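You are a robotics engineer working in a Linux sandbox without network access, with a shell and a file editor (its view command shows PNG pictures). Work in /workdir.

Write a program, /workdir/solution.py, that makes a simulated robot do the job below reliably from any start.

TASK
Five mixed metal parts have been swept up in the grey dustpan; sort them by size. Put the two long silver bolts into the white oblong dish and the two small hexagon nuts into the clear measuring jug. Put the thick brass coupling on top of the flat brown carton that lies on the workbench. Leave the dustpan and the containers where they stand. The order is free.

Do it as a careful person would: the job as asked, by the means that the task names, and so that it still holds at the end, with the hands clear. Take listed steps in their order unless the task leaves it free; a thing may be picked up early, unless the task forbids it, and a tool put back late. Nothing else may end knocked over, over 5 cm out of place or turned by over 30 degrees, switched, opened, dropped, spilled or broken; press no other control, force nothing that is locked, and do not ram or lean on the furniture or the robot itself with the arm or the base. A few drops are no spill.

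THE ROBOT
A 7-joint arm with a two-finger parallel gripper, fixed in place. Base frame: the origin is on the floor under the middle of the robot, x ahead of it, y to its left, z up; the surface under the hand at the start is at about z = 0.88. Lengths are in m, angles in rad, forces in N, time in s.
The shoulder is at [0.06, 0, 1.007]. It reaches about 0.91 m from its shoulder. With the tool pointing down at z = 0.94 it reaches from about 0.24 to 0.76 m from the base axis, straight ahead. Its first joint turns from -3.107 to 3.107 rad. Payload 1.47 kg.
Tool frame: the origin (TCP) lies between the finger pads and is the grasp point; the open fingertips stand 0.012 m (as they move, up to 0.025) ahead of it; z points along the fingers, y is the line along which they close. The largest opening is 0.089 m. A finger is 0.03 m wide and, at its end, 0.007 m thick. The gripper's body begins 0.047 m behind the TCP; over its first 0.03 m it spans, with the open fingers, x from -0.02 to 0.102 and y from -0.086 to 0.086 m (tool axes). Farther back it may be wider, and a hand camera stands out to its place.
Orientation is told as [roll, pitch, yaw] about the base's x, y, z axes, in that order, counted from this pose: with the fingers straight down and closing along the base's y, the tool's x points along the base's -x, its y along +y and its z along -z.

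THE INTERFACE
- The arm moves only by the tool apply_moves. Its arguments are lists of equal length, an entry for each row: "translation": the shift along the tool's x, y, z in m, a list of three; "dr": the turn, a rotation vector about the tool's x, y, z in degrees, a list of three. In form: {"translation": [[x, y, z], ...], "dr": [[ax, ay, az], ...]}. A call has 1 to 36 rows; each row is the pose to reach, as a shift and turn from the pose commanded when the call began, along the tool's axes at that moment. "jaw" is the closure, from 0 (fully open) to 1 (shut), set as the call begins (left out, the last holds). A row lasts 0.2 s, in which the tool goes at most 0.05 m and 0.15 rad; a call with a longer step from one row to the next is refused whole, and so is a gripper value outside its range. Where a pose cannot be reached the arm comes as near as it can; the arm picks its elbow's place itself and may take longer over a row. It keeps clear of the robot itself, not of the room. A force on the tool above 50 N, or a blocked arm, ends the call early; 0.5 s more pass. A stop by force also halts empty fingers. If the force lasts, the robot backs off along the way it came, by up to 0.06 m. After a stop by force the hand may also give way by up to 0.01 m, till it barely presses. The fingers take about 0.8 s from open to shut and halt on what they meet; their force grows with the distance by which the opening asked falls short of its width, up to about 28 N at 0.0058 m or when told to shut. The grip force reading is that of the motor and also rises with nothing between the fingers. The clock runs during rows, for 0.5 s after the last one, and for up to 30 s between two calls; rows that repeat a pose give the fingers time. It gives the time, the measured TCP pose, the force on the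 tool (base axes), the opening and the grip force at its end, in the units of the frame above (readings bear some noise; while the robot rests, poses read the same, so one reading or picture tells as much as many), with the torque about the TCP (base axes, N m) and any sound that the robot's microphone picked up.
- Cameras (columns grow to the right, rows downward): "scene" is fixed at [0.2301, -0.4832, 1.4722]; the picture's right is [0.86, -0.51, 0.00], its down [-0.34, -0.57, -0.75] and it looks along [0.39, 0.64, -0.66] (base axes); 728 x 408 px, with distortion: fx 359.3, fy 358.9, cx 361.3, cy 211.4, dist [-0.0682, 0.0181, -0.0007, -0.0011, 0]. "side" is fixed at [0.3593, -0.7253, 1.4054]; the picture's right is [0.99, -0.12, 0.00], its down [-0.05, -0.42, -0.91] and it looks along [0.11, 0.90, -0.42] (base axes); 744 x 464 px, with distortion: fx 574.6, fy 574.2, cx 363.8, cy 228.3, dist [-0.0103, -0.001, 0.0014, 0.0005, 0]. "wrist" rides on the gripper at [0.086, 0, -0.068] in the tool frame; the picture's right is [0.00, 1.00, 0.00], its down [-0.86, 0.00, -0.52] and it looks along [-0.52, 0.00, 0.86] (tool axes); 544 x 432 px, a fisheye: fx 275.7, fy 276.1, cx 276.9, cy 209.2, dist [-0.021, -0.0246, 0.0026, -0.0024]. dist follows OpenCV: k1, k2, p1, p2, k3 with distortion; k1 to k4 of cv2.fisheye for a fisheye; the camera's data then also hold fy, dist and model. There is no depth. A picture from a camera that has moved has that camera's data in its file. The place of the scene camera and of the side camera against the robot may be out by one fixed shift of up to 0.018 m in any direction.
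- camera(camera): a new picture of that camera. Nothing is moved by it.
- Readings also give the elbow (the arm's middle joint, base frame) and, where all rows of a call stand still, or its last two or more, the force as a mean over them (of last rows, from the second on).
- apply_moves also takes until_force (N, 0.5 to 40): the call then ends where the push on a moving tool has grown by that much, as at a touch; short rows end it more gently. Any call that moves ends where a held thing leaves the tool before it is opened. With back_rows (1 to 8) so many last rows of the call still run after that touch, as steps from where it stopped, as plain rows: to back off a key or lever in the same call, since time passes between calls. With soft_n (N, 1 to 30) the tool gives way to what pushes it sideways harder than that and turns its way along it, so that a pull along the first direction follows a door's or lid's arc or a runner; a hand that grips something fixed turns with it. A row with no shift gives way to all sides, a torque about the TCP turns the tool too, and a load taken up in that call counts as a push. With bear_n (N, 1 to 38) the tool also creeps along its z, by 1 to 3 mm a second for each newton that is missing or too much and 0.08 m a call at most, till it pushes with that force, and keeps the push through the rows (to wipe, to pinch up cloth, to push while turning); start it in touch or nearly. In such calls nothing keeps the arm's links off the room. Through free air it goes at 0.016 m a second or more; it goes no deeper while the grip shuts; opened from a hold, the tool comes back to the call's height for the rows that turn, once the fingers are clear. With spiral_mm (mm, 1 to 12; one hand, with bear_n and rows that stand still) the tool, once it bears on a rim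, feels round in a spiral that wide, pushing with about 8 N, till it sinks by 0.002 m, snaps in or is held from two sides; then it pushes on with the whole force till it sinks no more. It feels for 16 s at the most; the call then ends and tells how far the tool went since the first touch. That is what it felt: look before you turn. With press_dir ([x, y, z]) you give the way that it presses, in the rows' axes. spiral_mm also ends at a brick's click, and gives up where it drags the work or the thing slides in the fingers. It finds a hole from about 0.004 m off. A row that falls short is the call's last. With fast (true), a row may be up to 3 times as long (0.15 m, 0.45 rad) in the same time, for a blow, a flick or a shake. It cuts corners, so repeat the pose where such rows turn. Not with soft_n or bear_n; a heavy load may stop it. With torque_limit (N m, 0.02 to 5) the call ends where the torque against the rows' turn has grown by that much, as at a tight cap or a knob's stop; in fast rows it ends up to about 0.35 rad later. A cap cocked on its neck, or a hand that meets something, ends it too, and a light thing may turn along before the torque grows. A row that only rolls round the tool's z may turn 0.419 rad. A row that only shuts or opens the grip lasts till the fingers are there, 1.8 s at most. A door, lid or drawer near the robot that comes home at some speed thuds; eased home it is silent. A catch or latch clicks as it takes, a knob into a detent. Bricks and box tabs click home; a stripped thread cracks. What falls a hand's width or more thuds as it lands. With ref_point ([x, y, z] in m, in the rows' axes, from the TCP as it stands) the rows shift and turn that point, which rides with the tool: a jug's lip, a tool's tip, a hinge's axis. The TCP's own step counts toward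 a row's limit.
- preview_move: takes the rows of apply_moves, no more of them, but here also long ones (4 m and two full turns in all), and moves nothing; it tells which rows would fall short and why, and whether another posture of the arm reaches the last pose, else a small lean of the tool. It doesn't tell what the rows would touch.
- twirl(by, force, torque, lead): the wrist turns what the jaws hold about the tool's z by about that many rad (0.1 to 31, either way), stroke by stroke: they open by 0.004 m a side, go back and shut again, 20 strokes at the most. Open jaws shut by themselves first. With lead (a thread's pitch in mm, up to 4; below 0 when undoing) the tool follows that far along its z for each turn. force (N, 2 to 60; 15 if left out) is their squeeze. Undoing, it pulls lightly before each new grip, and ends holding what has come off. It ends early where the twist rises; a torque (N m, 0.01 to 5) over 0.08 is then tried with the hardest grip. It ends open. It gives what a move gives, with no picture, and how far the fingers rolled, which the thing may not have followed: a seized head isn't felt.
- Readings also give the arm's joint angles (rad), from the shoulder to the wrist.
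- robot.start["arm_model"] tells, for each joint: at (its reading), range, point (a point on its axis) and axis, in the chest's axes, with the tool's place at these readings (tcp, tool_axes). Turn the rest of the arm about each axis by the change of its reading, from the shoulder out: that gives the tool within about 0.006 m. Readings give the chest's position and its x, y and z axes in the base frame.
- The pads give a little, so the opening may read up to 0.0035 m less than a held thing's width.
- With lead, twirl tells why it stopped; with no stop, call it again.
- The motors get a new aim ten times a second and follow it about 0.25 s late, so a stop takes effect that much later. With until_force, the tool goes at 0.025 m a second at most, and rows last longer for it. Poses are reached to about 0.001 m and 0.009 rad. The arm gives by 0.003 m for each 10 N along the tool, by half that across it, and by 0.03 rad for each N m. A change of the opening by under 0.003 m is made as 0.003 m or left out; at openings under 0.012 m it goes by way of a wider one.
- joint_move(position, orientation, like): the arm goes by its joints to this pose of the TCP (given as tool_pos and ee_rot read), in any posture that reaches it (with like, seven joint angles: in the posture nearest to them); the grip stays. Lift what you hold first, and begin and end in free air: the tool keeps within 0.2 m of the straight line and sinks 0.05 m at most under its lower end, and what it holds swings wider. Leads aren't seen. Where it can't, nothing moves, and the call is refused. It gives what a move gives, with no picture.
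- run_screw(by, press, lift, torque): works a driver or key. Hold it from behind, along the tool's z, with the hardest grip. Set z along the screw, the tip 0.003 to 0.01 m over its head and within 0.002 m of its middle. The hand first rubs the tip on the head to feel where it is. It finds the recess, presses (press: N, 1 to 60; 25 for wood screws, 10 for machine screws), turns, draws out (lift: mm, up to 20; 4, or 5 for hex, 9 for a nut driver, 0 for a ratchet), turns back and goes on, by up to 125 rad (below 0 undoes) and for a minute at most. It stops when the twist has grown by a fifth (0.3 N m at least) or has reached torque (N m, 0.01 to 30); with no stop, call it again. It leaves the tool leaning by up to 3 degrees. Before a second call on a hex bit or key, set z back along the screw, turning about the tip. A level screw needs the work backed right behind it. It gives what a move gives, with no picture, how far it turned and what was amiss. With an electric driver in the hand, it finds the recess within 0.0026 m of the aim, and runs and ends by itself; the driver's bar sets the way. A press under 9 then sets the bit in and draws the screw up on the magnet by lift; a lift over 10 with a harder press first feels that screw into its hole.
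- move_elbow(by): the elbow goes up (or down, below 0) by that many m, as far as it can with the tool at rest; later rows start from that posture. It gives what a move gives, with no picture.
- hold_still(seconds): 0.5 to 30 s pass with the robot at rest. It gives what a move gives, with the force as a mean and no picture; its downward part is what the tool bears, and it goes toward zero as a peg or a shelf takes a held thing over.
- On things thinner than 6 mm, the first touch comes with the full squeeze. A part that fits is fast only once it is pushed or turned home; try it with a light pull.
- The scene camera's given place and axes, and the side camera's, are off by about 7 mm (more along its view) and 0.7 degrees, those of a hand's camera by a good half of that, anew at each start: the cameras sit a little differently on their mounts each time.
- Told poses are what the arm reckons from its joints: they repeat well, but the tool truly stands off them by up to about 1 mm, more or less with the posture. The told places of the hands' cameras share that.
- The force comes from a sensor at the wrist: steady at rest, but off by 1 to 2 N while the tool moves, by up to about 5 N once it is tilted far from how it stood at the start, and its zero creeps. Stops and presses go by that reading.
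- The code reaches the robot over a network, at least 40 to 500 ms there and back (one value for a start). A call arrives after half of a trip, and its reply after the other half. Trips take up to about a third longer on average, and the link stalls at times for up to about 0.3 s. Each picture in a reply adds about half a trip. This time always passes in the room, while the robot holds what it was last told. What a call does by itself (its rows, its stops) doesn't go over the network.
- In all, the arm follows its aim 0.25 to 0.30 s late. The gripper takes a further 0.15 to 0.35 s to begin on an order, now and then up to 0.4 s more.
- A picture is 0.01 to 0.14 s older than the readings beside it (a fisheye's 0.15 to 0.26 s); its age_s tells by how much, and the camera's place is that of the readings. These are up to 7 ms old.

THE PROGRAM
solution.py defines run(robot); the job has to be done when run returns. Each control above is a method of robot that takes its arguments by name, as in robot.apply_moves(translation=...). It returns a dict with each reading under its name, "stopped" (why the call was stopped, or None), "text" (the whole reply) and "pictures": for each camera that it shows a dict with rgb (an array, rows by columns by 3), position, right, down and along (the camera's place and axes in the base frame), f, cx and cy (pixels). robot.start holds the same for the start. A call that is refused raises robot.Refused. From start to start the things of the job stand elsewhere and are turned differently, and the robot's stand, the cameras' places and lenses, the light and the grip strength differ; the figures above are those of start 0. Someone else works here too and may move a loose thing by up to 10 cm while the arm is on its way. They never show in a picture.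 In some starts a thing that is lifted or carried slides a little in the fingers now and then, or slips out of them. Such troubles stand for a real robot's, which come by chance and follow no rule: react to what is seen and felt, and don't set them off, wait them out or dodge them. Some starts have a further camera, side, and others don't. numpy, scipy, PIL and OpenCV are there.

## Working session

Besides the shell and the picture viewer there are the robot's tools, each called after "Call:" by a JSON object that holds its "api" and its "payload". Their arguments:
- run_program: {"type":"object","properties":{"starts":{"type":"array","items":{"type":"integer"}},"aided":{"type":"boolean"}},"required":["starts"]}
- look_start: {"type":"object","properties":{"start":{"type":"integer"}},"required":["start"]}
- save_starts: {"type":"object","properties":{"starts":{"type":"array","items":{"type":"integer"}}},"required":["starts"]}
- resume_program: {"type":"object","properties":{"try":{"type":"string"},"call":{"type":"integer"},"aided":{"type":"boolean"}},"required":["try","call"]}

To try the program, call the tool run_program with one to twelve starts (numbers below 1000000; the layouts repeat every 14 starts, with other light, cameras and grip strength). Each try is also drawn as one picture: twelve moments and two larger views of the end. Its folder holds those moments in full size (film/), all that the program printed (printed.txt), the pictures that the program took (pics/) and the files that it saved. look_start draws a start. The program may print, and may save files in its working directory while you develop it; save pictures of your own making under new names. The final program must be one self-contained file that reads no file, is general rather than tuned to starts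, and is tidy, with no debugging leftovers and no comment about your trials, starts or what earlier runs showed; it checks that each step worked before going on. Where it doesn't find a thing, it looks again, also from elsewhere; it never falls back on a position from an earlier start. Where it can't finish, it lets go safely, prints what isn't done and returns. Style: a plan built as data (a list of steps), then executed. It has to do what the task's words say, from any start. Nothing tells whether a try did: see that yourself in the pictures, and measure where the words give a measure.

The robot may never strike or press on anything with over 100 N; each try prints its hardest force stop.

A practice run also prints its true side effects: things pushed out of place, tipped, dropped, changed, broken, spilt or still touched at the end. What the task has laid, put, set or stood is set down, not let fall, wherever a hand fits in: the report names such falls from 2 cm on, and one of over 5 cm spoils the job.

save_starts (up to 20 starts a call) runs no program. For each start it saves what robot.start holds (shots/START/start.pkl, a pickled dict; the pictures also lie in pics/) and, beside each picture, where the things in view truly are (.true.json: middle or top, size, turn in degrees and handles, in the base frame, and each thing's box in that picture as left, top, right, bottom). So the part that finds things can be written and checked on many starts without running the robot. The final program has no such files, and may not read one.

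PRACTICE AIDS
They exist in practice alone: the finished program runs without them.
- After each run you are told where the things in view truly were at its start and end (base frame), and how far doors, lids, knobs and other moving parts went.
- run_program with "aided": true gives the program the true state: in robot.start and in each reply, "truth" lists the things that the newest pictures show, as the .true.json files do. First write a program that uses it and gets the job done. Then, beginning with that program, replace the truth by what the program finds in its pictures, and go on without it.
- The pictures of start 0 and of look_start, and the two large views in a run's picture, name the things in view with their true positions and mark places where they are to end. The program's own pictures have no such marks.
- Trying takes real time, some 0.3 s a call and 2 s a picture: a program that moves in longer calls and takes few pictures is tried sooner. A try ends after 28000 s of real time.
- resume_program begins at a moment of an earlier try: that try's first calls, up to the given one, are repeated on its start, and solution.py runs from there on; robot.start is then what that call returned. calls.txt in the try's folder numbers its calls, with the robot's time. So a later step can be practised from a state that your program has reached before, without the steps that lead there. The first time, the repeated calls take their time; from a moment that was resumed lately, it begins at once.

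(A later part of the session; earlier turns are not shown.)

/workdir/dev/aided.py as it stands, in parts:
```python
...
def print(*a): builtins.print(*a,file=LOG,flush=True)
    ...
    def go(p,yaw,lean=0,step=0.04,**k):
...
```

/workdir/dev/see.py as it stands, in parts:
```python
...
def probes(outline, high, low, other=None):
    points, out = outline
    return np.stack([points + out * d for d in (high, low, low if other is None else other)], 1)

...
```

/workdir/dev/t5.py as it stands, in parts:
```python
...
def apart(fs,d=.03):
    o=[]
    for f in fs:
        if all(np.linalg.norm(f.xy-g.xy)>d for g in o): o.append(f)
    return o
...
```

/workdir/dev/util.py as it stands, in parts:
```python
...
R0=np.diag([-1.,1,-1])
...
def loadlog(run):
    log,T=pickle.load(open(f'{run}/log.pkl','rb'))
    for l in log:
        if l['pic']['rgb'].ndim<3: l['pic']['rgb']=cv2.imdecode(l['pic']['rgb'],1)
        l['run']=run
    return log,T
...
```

```bash
cd /workdir/dev && cat > sol.py <<'E'
"""Sort the metal parts in the dustpan: bolts into the dish, nuts into the jug, coupling onto the carton.

Everything is found with the wrist camera, by matching outlines on level planes. Lengths are
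in m and angles in rad; heights within a shape count from what it stands on.
"""
from collections import Counter, namedtuple
from itertools import product

import cv2
import numpy as np
from scipy.optimize import least_squares
from scipy.spatial.transform import Rotation

Step = namedtuple('Step', 'part goal')

PLAN = [
    Step('coupling', 'carton'),
    Step('bolt', 'dish'),
    Step('bolt', 'dish'),
    Step('nut', 'jug'),
    Step('nut', 'jug'),
]
ROUNDS = 2                  # a step that fails is taken up again after the others
ATTEMPTS = 6                # picks per step and round

PI = np.pi
BENCH = 0.88
SHOULDER = np.array([0.06, 0.0, 1.007])
DOWN = np.diag([-1.0, 1.0, -1.0])
OPEN = 0.0888               # widest opening of the fingers
LOOK_HEIGHT = 1.11          # the fingertips clear every container here
CARRY_HEIGHT = 0.975
SURVEY_BEARINGS = np.radians([-35, 15, 65])
SPARE_BEARINGS = np.radians([90, 40, -10, -60])


class Mishap(Exception):
    """Something went otherwise than planned, so that the attempt has to begin anew."""


class Slip(Mishap):
    """The part has left the fingers."""


# ---------------------------------------------------------------- geometry

def unit(angle):
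    return np.stack([np.cos(angle), np.sin(angle)], -1)


def distance(a, b):
    return np.linalg.norm(np.subtract(a, b), axis=-1)


def turn_matrix(yaw):
    cos, sin = unit(yaw)
    return np.array([[cos, -sin, 0], [sin, cos, 0], [0, 0, 1]])


def placed(points, where, base=BENCH):
    """The points of a shape that stands at where.xy, turned by where.yaw."""
    return points @ turn_matrix(where.yaw).T + [*where.xy, base]


def outside(xy, where, half):
    """How far xy lies outside the rectangle with these half sizes."""
    local = (xy - where.xy) @ turn_matrix(where.yaw)[:2, :2]
    return np.linalg.norm(np.maximum(abs(local) - half, 0))


def lattice(low, high, count):
    """Points that fill a box evenly."""
    return np.array(list(product(*(np.linspace(a, b, count) for a, b in zip(low, high)))))


# An outline is an array of (point, outward normal) pairs.

def edge(start, end, spacing):
    points = np.linspace(start, end, max(2, round(distance(start, end) / spacing) + 1))
    x, y, _ = points[-1] - points[0]
    return np.stack([points, np.tile([y, -x, 0] / np.hypot(x, y), (len(points), 1))], 1)


def circle(radius, z, count):
    out = np.c_[unit(np.arange(count) * 2 * PI / count), np.zeros(count)]
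    return np.stack([out * radius + [0, 0, z], out], 1)


def mirrored(*outlines, signs=(1, -1, 1)):
    outline = np.concatenate(outlines)
    return np.concatenate([outline, outline * signs])


def rectangle(a, b, z, corner, spacing):
    return mirrored(edge([corner - a, -b, z], [a - corner, -b, z], spacing),
                    edge([a, corner - b, z], [a, b - corner, z], spacing), signs=(-1, -1, 1))


# ---------------------------------------------------------------- what the things look like

# Each probe of a cue is three points: the first stands out in that layer against the other two.
Cue = namedtuple('Cue', 'layer contrast probes')


def cue(layer, contrast, outline, high, low, other=None):
    offsets = high, low, low if other is None else other
    return Cue(layer, contrast, np.stack([outline[:, 0] + outline[:, 1] * d for d in offsets], 1))


def pan_rim(spacing):
    return mirrored(edge([-0.106, 0.11, 0.055], [-0.106, 0.01, 0.055], spacing),
                    edge([-0.1, 0.117, 0.055], [-0.055, 0.117, 0.055], spacing),
                    edge([-0.045, 0.117, 0.052], [0.09, 0.1205, 0.008], spacing))


def jug_rim(count):
    rim = circle(0.0587, 0.145, count)
    spout = np.maximum(1 - np.arccos(-rim[:, 1, :1]) / 0.75, 0) ** 1.5
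    rim[:, 0] += 0.013 * spout * rim[:, 1]
    return rim


def walls(rim, taper):
    """Points on the walls under a rim; taper is the foot's size as a share of the rim's."""
    return np.concatenate([rim[:, 0] * [taper + (1 - taper) * up, taper + (1 - taper) * up, up] for up in (0.1, 0.55, 1)])


# period: turn after which it looks the same; edges: its upper edges; body: all that the hand must
# avoid; floor: height of what lies in or on it; half, rounding: its footprint; room: where parts go.
Container = namedtuple('Container', 'cues period edges body floor half rounding room')

PAN_OVERHANGS = np.concatenate([lattice([-0.234, -0.011, 0.058], [-0.11, 0.011, 0.058], 12)[::12],
                                edge([-0.092, -0.11, 0.053], [-0.092, 0.11, 0.053], 0.008)[:, 0],
                                mirrored(edge([-0.234, 0.011, 0.058], [-0.11, 0.011, 0.058], 0.008))[:, 0]])
JUG_HANDLE = mirrored(edge([0.06, 0.011, 0.135], [0.1, 0.011, 0.125], 0.008),
                      edge([0.101, 0.011, 0.12], [0.095, 0.011, 0.04], 0.01))[:, 0]
DISH_RIM = rectangle(0.152, 0.058, 0.085, 0.004, 0.008)
CARTON_RIM = rectangle(0.173, 0.132, 0.05, 0, 0.01)

CONTAINERS = {
    'pan': Container(
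        [cue('light', 0.15, pan_rim(0.03), 0, -0.006, 0.006),
         cue('light', 0.4, edge([0.062, -0.11, 0.004], [0.062, 0.11, 0.004], 0.025), -0.005, 0.005),
         cue('light', 0.3, edge([-0.2, 0, 0.055], [-0.12, 0, 0.055], 0.02), 0, -0.018, 0.018)],
        2 * PI, np.r_[pan_rim(0.008)[:, 0], PAN_OVERHANGS], np.r_[walls(pan_rim(0.008), 1), PAN_OVERHANGS],
        0.0035, (0.106, 0.12), 0.0, (0.03, 0.06)),
    'dish': Container(
        [cue('light', 0.08, rectangle(0.152, 0.058, 0.085, 0.02, 0.03), 0, -0.006, 0.006),
         cue('light', 0.4, rectangle(0.152, 0.058, 0.085, 0.02, 0.03), -0.008, 0.03)],
        PI, DISH_RIM[:, 0], walls(DISH_RIM, 0.93), 0.004, (0.135, 0.04), 0.015, (0.09, 0.012)),
    'jug': Container(
        [cue('light', 0.15, jug_rim(36), 0, -0.005, 0.005),
         cue('light', 0.12, circle(0.048, 0.006, 18), -0.006, 0.006)],
        2 * PI, np.r_[jug_rim(48)[:, 0], JUG_HANDLE], np.r_[walls(jug_rim(48), 0.84), JUG_HANDLE],
        0.005, (0, 0), 0.05, (0, 0)),
    'carton': Container(
        [cue('warm', 0.2, rectangle(0.166, 0.125, 0.05, 0.02, 0.03), -0.006, 0.006)],
        PI, CARTON_RIM[:, 0], walls(CARTON_RIM, 1), 0.05, (0.17, 0.13), 0.0, (0.09, 0.06)),
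}

# A way in which a kind of part can lie. sure: least score of a match; half, height: its size;
# level: height at which the pads must reach it; grips: (turn of the hand, width gripped, cost).
Posture = namedtuple('Posture', 'kind cues period sure half height level grips')

SHANK = edge([-0.024, 0, 0.009], [0.024, 0, 0.009], 0.006)
BOLT_ENDS = mirrored(edge([0.028, -0.002, 0.009], [0.028, 0.002, 0.009], 0.004), signs=(-1, -1, 1))
COUPLING_SIDES = mirrored(mirrored(edge([0.013, -0.0145, 0.014], [0.021, -0.0145, 0.014], 0.004)), signs=(-1, 1, 1))
COUPLING_ENDS = mirrored(edge([0.026, -0.007, 0.014], [0.026, 0.007, 0.014], 0.007), signs=(-1, -1, 1))
RING = circle(0.0064, 0.008, 12)
FACET = circle(0.002, 0.016, 12)
ANY_GRIP = [(turn, 0.018, 0.0) for turn in np.arange(0, PI, PI / 12)]

POSTURES = [
    Posture('coupling', [cue('warm', 0.4, COUPLING_SIDES, -0.004, 0.004), cue('warm', 0.4, COUPLING_ENDS, -0.005, 0.008)],
            PI, 0.5, (0.027, 0.016), 0.027, 0.012, [(0, 0.031, 0), (PI / 2, 0.054, 0.8)]),
    Posture('nut', [cue('light', 0.5, RING, 0, -0.0064), cue('light', 0.3, RING, 0, 0.004), cue('rough', 0.8, RING, -0.002, 0.01)],
            0, 0.72, (0.009, 0.009), 0.008, 0.006, ANY_GRIP),
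    Posture('bolt', [cue('light', 0.3, SHANK, 0, -0.006, 0.006), cue('rough', 0.8, SHANK, 0, -0.015, 0.015),
                     cue('rough', 0.8, BOLT_ENDS, -0.003, 0.008), cue('light', 0.2, BOLT_ENDS, -0.005, 0.003)],
            PI, 0.66, (0.029, 0.007), 0.016, 0.007, [(0, 0.012, 0), (0.25, 0.018, 0.5), (-0.25, 0.018, 0.5), (PI / 2, 0.062, 1.0)]),
    Posture('nut', [cue('light', 0.3, FACET, 0, 0.006), cue('rough', 0.8, FACET, 0.002, 0.016)],
            0, 0.7, (0.009, 0.009), 0.017, 0.008, ANY_GRIP),
]
E
cat > patch1.py <<'E'
E
python - <<'E'
import sys; sys.path.insert(0,'/workdir/dev')
import sol
for k,c in sol.CONTAINERS.items(): print(k,[len(q.probes) for q in c.cues],len(c.body))
E
```

```text
pan [26, 10, 5] 441
dish [28, 28] 318
jug [36, 18] 174
carton [38] 378
```

```bash
cd /workdir/dev && python - <<'E'
s=open('sol.py').read()
s=s.replace("""PAN_OVERHANGS = np.concatenate([lattice([-0.234, -0.011, 0.058], [-0.11, 0.011, 0.058], 12)[::12],
                                edge([-0.092, -0.11, 0.053], [-0.092, 0.11, 0.053], 0.008)[:, 0],
                                mirrored(edge([-0.234, 0.011, 0.058], [-0.11, 0.011, 0.058], 0.008))[:, 0]])""",
"""PAN_OVERHANGS = mirrored(edge([-0.092, 0.004, 0.053], [-0.092, 0.11, 0.053], 0.008),      # comb
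                         edge([-0.234, 0.01, 0.058], [-0.11, 0.01, 0.058], 0.008))[:, 0]  # handle""")
s=s.replace("""def lattice(low, high, count):
    \"\"\"Points that fill a box evenly.\"\"\"
    return np.array(list(product(*(np.linspace(a, b, count) for a, b in zip(low, high)))))
""","""def lattice(low, high, counts):
    \"\"\"Points that fill a box evenly.\"\"\"
    return np.array(list(product(*map(np.linspace, low, high, counts))))
""")
s+='''

# ---------------------------------------------------------------- the hand and its poses

def tip_lead(gap):
    """How far the fingertips stand ahead of the TCP."""
    return np.interp(gap, [0.02, 0.05, 0.07, OPEN], [0.025, 0.0226, 0.0185, 0.012])


def finger_boxes(gap):
    """Low and high corners, in tool axes, of the fingers and their links, tips first."""
    h, tip = gap / 2, tip_lead(gap)
    side = np.array([[[-0.015, h, tip - 0.013], [0.015, h + 0.007, tip]],
                     [[-0.015, h, tip - 0.045], [0.015, h + 0.014, tip - 0.013]],
                     [[-0.017, 0.6 * h, -0.037], [0.017, h + 0.032, tip - 0.043]],
                     [[-0.020, 0.4 * h, -0.075], [0.020, 0.8 * h + 0.05, -0.037]]])
    return np.stack([side, np.sort(side * [1, -1, 1], axis=1)], 1).reshape(-1, 2, 3)


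PALM = np.array([[[-0.028, -0.052, -0.12], [0.028, 0.052, -0.045]]])
CAMERA_AND_WRIST = np.array([[[0.066, -0.017, -0.12], [0.105, 0.017, -0.048]],
                             [[0.028, -0.017, -0.12], [0.066, 0.017, -0.075]],
                             [[-0.06, -0.052, -0.25], [0.045, 0.052, -0.08]]])


def hand_boxes(gap):
    return np.concatenate([finger_boxes(gap), PALM, CAMERA_AND_WRIST])


def corners(boxes):
    return np.concatenate([lattice(low, high, (2, 2, 2)) for low, high in boxes])


# A pose is [radius, bearing, z, spin, outward lean, sideways lean] of the TCP about the shoulder.
# Spin is the yaw less the bearing. The last joint cannot pass spin 0, so blending two poses
# entry by entry gives a path that the arm can follow.
RADIUS, BEARING, Z, SPIN = range(4)


def bearing(xy):
    return np.arctan2(xy[1] - SHOULDER[1], xy[0] - SHOULDER[0])


def attitude(yaw, lean):
    """Tool axes; lean is the level vector toward which the fingers swing from straight down."""
    return Rotation.from_rotvec([lean[1], -lean[0], 0]).as_matrix() @ turn_matrix(yaw) @ DOWN


def pose_of(point, axes):
    toward = bearing(point)
    local = turn_matrix(-toward) @ axes
    lean = local[:2, 2] / np.sinc(np.arccos(min(1.0, -local[2, 2])) / PI)
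    twist = DOWN @ attitude(0, lean).T @ local @ DOWN
    spin = np.arctan2(twist[1, 0], twist[0, 0]) % (2 * PI)
    return np.array([distance(point[:2], SHOULDER[:2]), toward, point[2], spin, *lean])


def frame(pose):
    point = np.r_[SHOULDER[:2] + pose[RADIUS] * unit(pose[BEARING]), pose[Z]]
    return point, turn_matrix(pose[BEARING]) @ attitude(pose[SPIN], pose[4:])


def shifted(pose, tool=(0, 0, 0), up=0.0):
    point, axes = frame(pose)
    return pose_of(point + axes @ tool + [0, 0, up], axes)


def reachable(pose):
    point, axes = frame(pose)
    wrist = point - 0.247 * axes[:, 2] - SHOULDER
    along = wrist @ axes[:, 2]
    across = np.linalg.norm(wrist - along * axes[:, 2]) - 0.076
    return np.hypot(across, along) < 0.625 and np.hypot(*wrist[:2]) > 0.18 and 0.6 < pose[SPIN] < 2 * PI - 0.6


def clearance(pose, boxes, cloud):
    """Least distance from the boxes, which ride on the tool, to the points; below 0 where they overlap."""
    point, axes = frame(pose)
    local = (cloud[distance(cloud[:, :2], point[:2]) < 0.22] - point) @ axes
    gaps = np.maximum(boxes[:, :1] - local, local - boxes[:, 1:])
    return (np.linalg.norm(np.maximum(gaps, 0), axis=-1) + np.minimum(gaps.max(-1), 0)).min(initial=1.0)


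def blend(start, end, step):
    """Poses after start up to end, at most a step and a row's turn apart."""
    change = abs(end - start)
    length = np.linalg.norm(change[:3] * [1, max(start[RADIUS], end[RADIUS]), 1])
    turn = abs((end - start)[[BEARING, SPIN]].sum()) + np.hypot(*change[4:]) + 0.7 * change[BEARING]
    return list(np.linspace(start, end, int(max(length / step, turn / 0.13)) + 2)[1:])


class Arm:
    """The moves, and the latest readings."""

    def __init__(self, robot):
        self.robot = robot
        self.state = robot.start
        self.load = None            # points of the held part in tool axes

    @property
    def frame(self):
        return np.array(self.state['tool_pos']), Rotation.from_euler('xyz', self.state['ee_rot']).as_matrix() @ DOWN

    @property
    def pose(self):
        return pose_of(*self.frame)

    @property
    def gap(self):
        return self.state['finger_gap']

    def boxes(self, gap):
        load = [] if self.load is None else [[[self.load.min(0), self.load.max(0)]]]
        return np.concatenate([hand_boxes(gap), *load])

    def swing_to(self, pose):
        """Go to a pose by the joints, into a plain elbow-up posture."""
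        point, axes = frame(pose)
        try:
            self.state = self.robot.joint_move(
                position=point.tolist(), orientation=Rotation.from_matrix(axes @ DOWN).as_euler('xyz').tolist(),
                like=[pose[BEARING], -0.4, 0, 1.7, 0, 1.4, PI - pose[SPIN]])
        except self.robot.Refused:
            self.move([pose])

    def move(self, waypoints, step=0.04, touch=None):
        """Pass through the poses. With touch (N), stop on meeting something and return True."""
        starts = [self.pose, *waypoints]
        rows = [row for start, end in zip(starts, waypoints) for row in blend(start, end, step)]
        guard = {} if touch is None else {'until_force': touch}
        for first in range(0, len(rows), 36):
            point, axes = self.frame
            goals = [frame(row) for row in rows[first:first + 36]]
            try:
                self.state = self.robot.apply_moves(
                    translation=[((p - point) @ axes).tolist() for p, _ in goals],
                    dr=[Rotation.from_matrix(axes.T @ a).as_rotvec(degrees=True).tolist() for _, a in goals], **guard)
            except self.robot.Refused as refusal:
                raise Mishap(f'a move was refused: {refusal}') from None
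            stopped = self.state['stopped'] or ''
            if self.load is not None and ('left the tool' in stopped or self.gap < 0.004):
                self.load = None
                raise Slip('the part slipped from the fingers')
            if touch and 'force' in stopped:
                return True
            if distance(self.frame[0], goals[-1][0]) > 0.01:
                raise Mishap(f'the arm fell short of its aim. {stopped}')
        return False

    def set_gap(self, gap):
        if gap == 0 or abs(gap - self.gap) > 0.002:
            self.state = self.robot.apply_moves(translation=[[0, 0, 0]], dr=[[0, 0, 0]], jaw=max(0.0, 1 - gap / OPEN))


# ---------------------------------------------------------------- pictures

class View:
    """A picture of the wrist camera with the hand blanked out.

    mount is the shift and turn of the camera against its told place, shared by all views.
    """

    def __init__(self, picture, point, axes, gap, mount):
        self.picture, self.mount = picture, mount
        rgb = cv2.GaussianBlur(np.float32(picture['rgb']), (0, 0), 0.6)
        rows, cols = np.indices(rgb.shape[:2])
        blank = np.uint8(np.hypot(cols - picture['cx'], rows - picture['cy']) > 1.03 * picture['f'])
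        for low, high in np.concatenate([finger_boxes(gap), PALM]):
            outline = self.pixels(point + lattice(low, high + [0, 0, 0.003], (5, 5, 5)) @ axes.T)
            cv2.fillConvexPoly(blank, cv2.convexHull(np.int32(outline)), 1)
        rgb[cv2.dilate(blank, np.ones((9, 9))) > 0] = np.nan
        light = np.log(rgb.min(2) + 8)
        self.layers = {'light': light,
                       'rough': np.log(cv2.GaussianBlur(np.hypot(*np.gradient(light)), (5, 5), 1.2) + 0.02),
                       'warm': np.log((rgb[..., 0] + 20) / (rgb[..., 2] + 20))}

    @property
    def origin(self):
        return self.camera(self.mount)[0]

    def camera(self, mount):
        told = np.array([self.picture[key] for key in ('right', 'down', 'along')]).T
        return self.picture['position'] + told @ mount[:3], told @ Rotation.from_rotvec(mount[3:]).as_matrix()

    def pixels(self, points, mount=None):
        origin, axes = self.camera(self.mount if mount is None else mount)
        x, y, z = np.moveaxis((points - origin) @ axes, -1, 0)
        off, lens = np.hypot(x, y) + 1e-9, self.picture
        angle = np.minimum(np.arctan2(off, z), 1.3)
        scale = angle * np.polyval([*lens['dist'][3::-1], 1], angle ** 2) / off
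        return np.stack([lens['f'] * x * scale + lens['cx'], lens['fy'] * y * scale + lens['cy']], -1)

    def level(self, layer, centre, z, cells, res):
        """The layer as it would lie on a level plane: a square grid of 2 * cells + 1 points a side."""
        steps = np.arange(-cells, cells + 1) * res
        x, y = np.meshgrid(centre[0] + steps, centre[1] + steps)
        where = np.float32(self.pixels(np.dstack([x, y, np.full_like(x, z)])))
        return cv2.remap(self.layers[layer], where, None, cv2.INTER_LINEAR, borderValue=np.nan)


Find = namedtuple('Find', 'xy yaw score')
UNSEEN = 0.25               # what a probe counts for where the picture is blank


def turns(period, step):
    return np.arange(0, period or step, step)


def scan(view, cues, centre, span, res, yaws, base=BENCH, stride=1):
    """The places within span of centre that fit the cues, best first, with scores from 0 to 1."""
    margin = int(max(np.linalg.norm(c.probes[..., :2], axis=-1).max() for c in cues) / res) + 2
    half = int(span / res / stride) * stride
    levels = {}

    def sample(layer, point, widen):
        key = layer, round(point[2], 3), widen
        if key not in levels:
            level = view.level(layer, centre, base + point[2], half + margin, res)
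            levels[key] = np.maximum(level, cv2.dilate(level, np.ones((3, 3)))) if widen else level
        i, j = (round(value / res) + margin for value in point[:2])
        return levels[key][j:j + 2 * half + 1:stride, i:i + 2 * half + 1:stride]

    def fit(c, yaw):
        total = 0
        for high, low, other in (c.probes @ turn_matrix(yaw).T).tolist():
            lead = sample(c.layer, high, stride > 1) - np.maximum(sample(c.layer, low, False), sample(c.layer, other, False))
            total += cv2.patchNaNs(np.tanh(np.maximum(lead, 0) / c.contrast), UNSEEN)
        return total / len(c.probes)

    scores = np.array([np.prod([fit(c, yaw) for c in cues], axis=0) for yaw in yaws]) ** (1 / len(cues))
    best = scores.max(0)
    window = np.ones([2 * int(0.007 / res / stride) + 1] * 2)
    peaks = np.argwhere((best == cv2.dilate(best, window)) & (best > UNSEEN + 0.05))
    finds = [Find(centre + (np.array([i, j]) * stride - half) * res, yaws[scores[:, j, i].argmax()], best[j, i]) for j, i in peaks]
    return sorted(finds, key=lambda find: -find.score)


def refine(view, shape, guess):
    """The best fit of a container close to a guess."""
    finds = scan(view, shape.cues, guess.xy, 0.015, 0.0015, guess.yaw + np.arange(-5, 6) * 0.012)
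    return finds[0] if finds else guess._replace(score=0.0)


def match(view, shape, centre, span):
    """The best fit of a container within span of centre."""
    guesses = scan(view, shape.cues, centre, span, 0.003, turns(shape.period, 0.06), stride=2)
    return max((refine(view, shape, guess) for guess in guesses[:2]), key=lambda find: find.score, default=Find(centre, 0.0, 0.0))
'''
open('sol.py','w').write(s)
E
cat > ev.py <<'E'
from util import loadlog,glob,Rot,R0,sheet,pickle
from sol import *
NAMES={'dish':'soaking dish','jug':'measuring jug','carton':'water panel carton','pan':'dustpan','coupling':'brass coupling','bolt':'bolt','nut':'nut'}
def view(l,mount=None): return View(l['pic'],np.array(l['pos']),Rot.from_euler('xyz',l['rot']).as_matrix()@R0,l['gap'],np.zeros(6) if mount is None else mount)
def true(T,k):
    t=T[NAMES[k]]; y=np.radians(t['yaw']); return np.array(t['centre'][:2])+{'jug':-.015,'pan':.064}.get(k,0)*unit(y),y
E
cat > t1.py <<'E'
from ev import *
import time
p=np.array([.5,.3,1.0,4,.3,-.2]); print(pose_of(*frame(p)))
M=pickle.load(open('mounts.pkl','rb'))
for run,m in M.items():
    log,_=loadlog(run); T={t['name']:t for l in log[:4] for t in l['truth']}; s=run[8:]+' '; t0=time.time()
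    for k,sh in CONTAINERS.items():
        vs=[view(l,m*(k!='pan')) for l in log if l['tag']=='survey']
        xy,yaw=true(T,k); good=[];bad=[]
        for v in vs:
            fs=scan(v,sh.cues,v.origin[:2],.5,.003,turns(sh.period,.06),stride=2)
            good+=[refine(v,sh,f) for f in fs[:2] if np.linalg.norm(f.xy-xy)<.03][:1]; bad+=[refine(v,sh,f) for f in [f for f in fs if np.linalg.norm(f.xy-xy)>.2][:1]]
        g=max(good,key=lambda f:f.score); s+=f'| {k} {g.score:.2f} {max(f.score for f in bad):.2f} e{np.linalg.norm(g.xy-xy)*1000:.0f} {np.degrees((g.yaw-yaw+sh.period/2)%sh.period-sh.period/2):.0f} '
    print(s,round(time.time()-t0,1),flush=True)
E
cat > t9.py <<'E'
from ev import *
M=pickle.load(open('mounts.pkl','rb')); E={}
for run,m in M.items():
    log,_=loadlog(run)
    for l in log:
        for k,sh in CONTAINERS.items():
            T={t['name']:t for t in l['truth']}
            if NAMES[k] in T and (NAMES[k] in l['tag'] or l['tag']==k) and l['tag'][:2]!='in':
                xy,yaw=true(T,k); v=view(l,m); f=match(v,sh,xy+[.013,-.021],.13); off=refine(v,sh,Find(xy+.05*unit(np.random.rand()*7),yaw,0))
                E.setdefault(l['tag'],[]).append([f.score,distance(f.xy,xy)*1000,abs(np.degrees((f.yaw-yaw+sh.period/2)%sh.period-sh.period/2)),off.score])
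for k,e in E.items(): print(k,len(e),'score',np.round(np.percentile(np.array(e)[:,0],[0,10,50]),2),'err',np.round(np.percentile(np.array(e)[:,1],[50,90,100]),1),'yaw',np.round(np.percentile(np.array(e)[:,2],[50,100]),1),'off',np.round(np.percentile(np.array(e)[:,3],[50,100]),2))
E
(python t1.py > o1.txt 2>&1 &); python t9.py; sleep 20; cat o1.txt
```

```text
pan 112 score [0.59 0.64 0.77] err [2.5 4.6 5.8] yaw [0.2 0.9] off [0.  0.4]
water panel carton 14 score [0.68 0.71 0.75] err [2.7 3.8 5.2] yaw [0.3 1.5] off [0.33 0.47]
after water panel carton 14 score [0.71 0.71 0.75] err [2.2 4.3 5. ] yaw [0.1 1.5] off [0.36 0.46]
soaking dish 28 score [0.63 0.65 0.8 ] err [2.5 6.8 8.1] yaw [0.3 1.3] off [0.32 0.63]
after soaking dish 28 score [0.64 0.67 0.82] err [1.9 5.3 6.1] yaw [0.4 1.3] off [0.31 0.67]
measuring jug 28 score [0.62 0.68 0.79] err [1.6 3.1 4.6] yaw [  8.9 177.1] off [0. 0.]
after measuring jug 28 score [0.66 0.7  0.78] err [1.6 2.7 3.2] yaw [  8.7 178.4] off [0. 0.]
near water panel carton 8 score [0.54 0.57 0.62] err [3.9 5.3 5.5] yaw [1.3 2.8] off [0.17 0.42]
near soaking dish 16 score [0.49 0.5  0.59] err [ 4.6  9.  14.1] yaw [0.4 2. ] off [0.   0.47]
near measuring jug 16 score [0.55 0.61 0.65] err [1.8 3.5 3.9] yaw [ 40.9 174.2] off [0. 0.]
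[ 0.5  0.3  1.   4.   0.3 -0.2]
006_start1 | pan 0.84 0.36 e5 0 | dish 0.85 0.47 e4 1 | jug 0.94 0.37 e2 -0 | carton 0.93 0.49 e2 1  7.0
006_start2 | pan 0.85 0.36 e5 0 | dish 0.65 0.44 e6 1 | jug 0.72 0.31 e2 -6 | carton 0.91 0.49 e5 0  6.6
006_start3 | pan 0.87 0.36 e6 -0 | dish 0.70 0.42 e1 -0 | jug 0.70 0.34 e2 122 | carton 0.88 0.48 e3 0  5.9
006_start4 | pan 0.64 0.37 e8 1 | dish 0.84 0.49 e5 1 | jug 0.65 0.36 e4 -180 | carton 0.93 0.50 e7 0  6.2
006_start5 | pan 0.88 0.37 e6 0 | dish 0.84 0.50 e3 0 | jug 0.94 0.32 e2 -2 | carton 0.92 0.49 e3 0  6.8
006_start6 | pan 0.87 0.38 e4 -0 | dish 0.69 0.41 e1 -0 | jug 0.65 0.36 e2 -89 | carton 0.90 0.48 e4 0  6.0
007_start10 | pan 0.64 0.38 e6 0 | dish 0.69 0.46 e9 -0 | jug 0.74 0.36 e1 -168 | carton 0.91 0.49 e5 0  7.4
007_start11 | pan 0.84 0.46 e5 -0 | dish 0.78 0.47 e1 -0 | jug 0.84 0.36 e3 -0 | carton 0.93 0.48 e3 -1  6.2
007_start12 | pan 0.89 0.37 e1 -0 | dish 0.74 0.48 e3 1 | jug 0.80 0.31 e4 4 | carton 0.93 0.47 e5 0  8.5
007_start13 | pan 0.88 0.37 e0 1 | dish 0.64 0.52 e2 1 | jug 0.86 0.32 e1 175 | carton 0.90 0.50 e5 0  6.1
007_start14 | pan 0.78 0.41 e8 -0 | dish 0.82 0.49 e2 -0 | jug 0.78 0.39 e2 7 | carton 0.93 0.49 e4 -1  5.9
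007_start7 | pan 0.79 0.36 e8 1 | dish 0.75 0.50 e2 -1 | jug 0.77 0.35 e5 -13 | carton 0.90 0.49 e4 0  6.5
```

```bash
cd /workdir/dev && tail -7 o1.txt && python - <<'E'
s=open('sol.py').read()
s=s.replace("""        [cue('light', 0.15, jug_rim(36), 0, -0.005, 0.005),""","""        [cue('light', 0.15, np.r_[jug_rim(36), edge([0.068, 0, 0.135], [0.086, 0, 0.132], 0.003) * [[1], [4]]], 0, -0.005, 0.005),""")
s=s.replace("rectangle(0.152, 0.058, 0.085, 0.02, 0.03), 0, -0.006, 0.006)","rectangle(0.152, 0.058, 0.085, 0.015, 0.022), 0, -0.006, 0.006)")
open('sol.py','w').write(s)
s=open('t9.py').read()
s=s.replace("off.score])","off.score,abs((f.xy-xy)@unit(yaw+PI/2))*1000])").replace("'off',","'across',np.round(np.percentile(np.array(e)[:,4],[50,100]),1),'off',").replace("if NAMES[k] in T and","if k in('dish','jug') and NAMES[k] in T and")
open('t9.py','w').write(s)
E
(python t1.py > o1.txt 2>&1 &); python t9.py; sleep 70; cut -d'|' -f3,4 o1.txt
```

```text
007_start11 | pan 0.84 0.46 e5 -0 | dish 0.78 0.47 e1 -0 | jug 0.84 0.36 e3 -0 | carton 0.93 0.48 e3 -1  6.2
007_start12 | pan 0.89 0.37 e1 -0 | dish 0.74 0.48 e3 1 | jug 0.80 0.31 e4 4 | carton 0.93 0.47 e5 0  8.5
007_start13 | pan 0.88 0.37 e0 1 | dish 0.64 0.52 e2 1 | jug 0.86 0.32 e1 175 | carton 0.90 0.50 e5 0  6.1
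007_start14 | pan 0.78 0.41 e8 -0 | dish 0.82 0.49 e2 -0 | jug 0.78 0.39 e2 7 | carton 0.93 0.49 e4 -1  5.9
007_start7 | pan 0.79 0.36 e8 1 | dish 0.75 0.50 e2 -1 | jug 0.77 0.35 e5 -13 | carton 0.90 0.49 e4 0  6.5
007_start8 | pan 0.50 0.35 e10 -0 | dish 0.64 0.42 e2 -0 | jug 0.68 0.34 e3 -1 | carton 0.89 0.47 e4 0  7.1
007_start9 | pan 0.58 0.37 e3 -0 | dish 0.81 0.50 e8 0 | jug 0.83 0.40 e1 -2 | carton 0.90 0.51 e1 0  6.0
soaking dish 28 score [0.64 0.66 0.8 ] err [2.2 6.5 8.1] yaw [0.3 0.7] across [0.9 3.2] off [0.   0.61]
after soaking dish 28 score [0.64 0.67 0.83] err [1.6 6.1 7.6] yaw [0.3 0.9] across [0.8 1.9] off [0.   0.61]
measuring jug 28 score [0.68 0.72 0.82] err [1.6 3.  3.2] yaw [4.1 7.7] across [0.8 3. ] off [0.   0.31]
after measuring jug 28 score [0.68 0.73 0.82] err [1.6 3.  3.2] yaw [3.6 6.5] across [0.9 2.9] off [0. 0.]
near soaking dish 16 score [0.48 0.5  0.58] err [ 3.4  9.9 12.6] yaw [0.4 1.3] across [0.6 3.2] off [0.   0.47]
near measuring jug 16 score [0.57 0.61 0.69] err [2.2 3.7 3.9] yaw [ 4.4 77.7] across [0.9 3.9] off [0.   0.34]
[ 0.5  0.3  1.   4.   0.3 -0.2]
 dish 0.83 0.44 e4 0 | jug 0.95 0.42 e2 -0 
 dish 0.66 0.42 e5 1 | jug 0.69 0.42 e2 -6 
 dish 0.68 0.40 e1 -0 | jug 0.74 0.47 e2 179 
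 dish 0.84 0.46 e5 1 | jug 0.65 0.42 e4 -180 
 dish 0.84 0.47 e3 0 | jug 0.97 0.44 e2 -0 
 dish 0.71 0.42 e2 -1 | jug 0.68 0.43 e0 -1 
 dish 0.68 0.45 e8 -0 | jug 0.82 0.41 e1 -4 
 dish 0.79 0.44 e1 -0 | jug 0.86 0.45 e3 -0 
 dish 0.74 0.44 e2 1 | jug 0.70 0.42 e4 -76 
 dish 0.64 0.50 e3 0 | jug 0.95 0.43 e2 -0 
 dish 0.83 0.46 e2 -0 | jug 0.81 0.45 e2 7 
 dish 0.75 0.47 e2 0 | jug 0.82 0.47 e5 -3 
 dish 0.66 0.40 e2 -0 | jug 0.73 0.51 e3 4 
 dish 0.80 0.48 e7 0 | jug 0.86 0.43 e1 -0 
 dish 0.72 0.49 e7 0 | jug 0.75 0.33 e2 7 
 dish 0.78 0.47 e2 0 | jug 0.82 0.38 e3 3 
 dish 0.66 0.41 e3 0 | jug 0.80 0.33 e1 8 
 dish 0.73 0.46 e5 0 | jug 0.67 0.33 e3 -144 
 dish 0.74 0.42 e2 -0 | jug 0.77 0.34 e4 -3 
```

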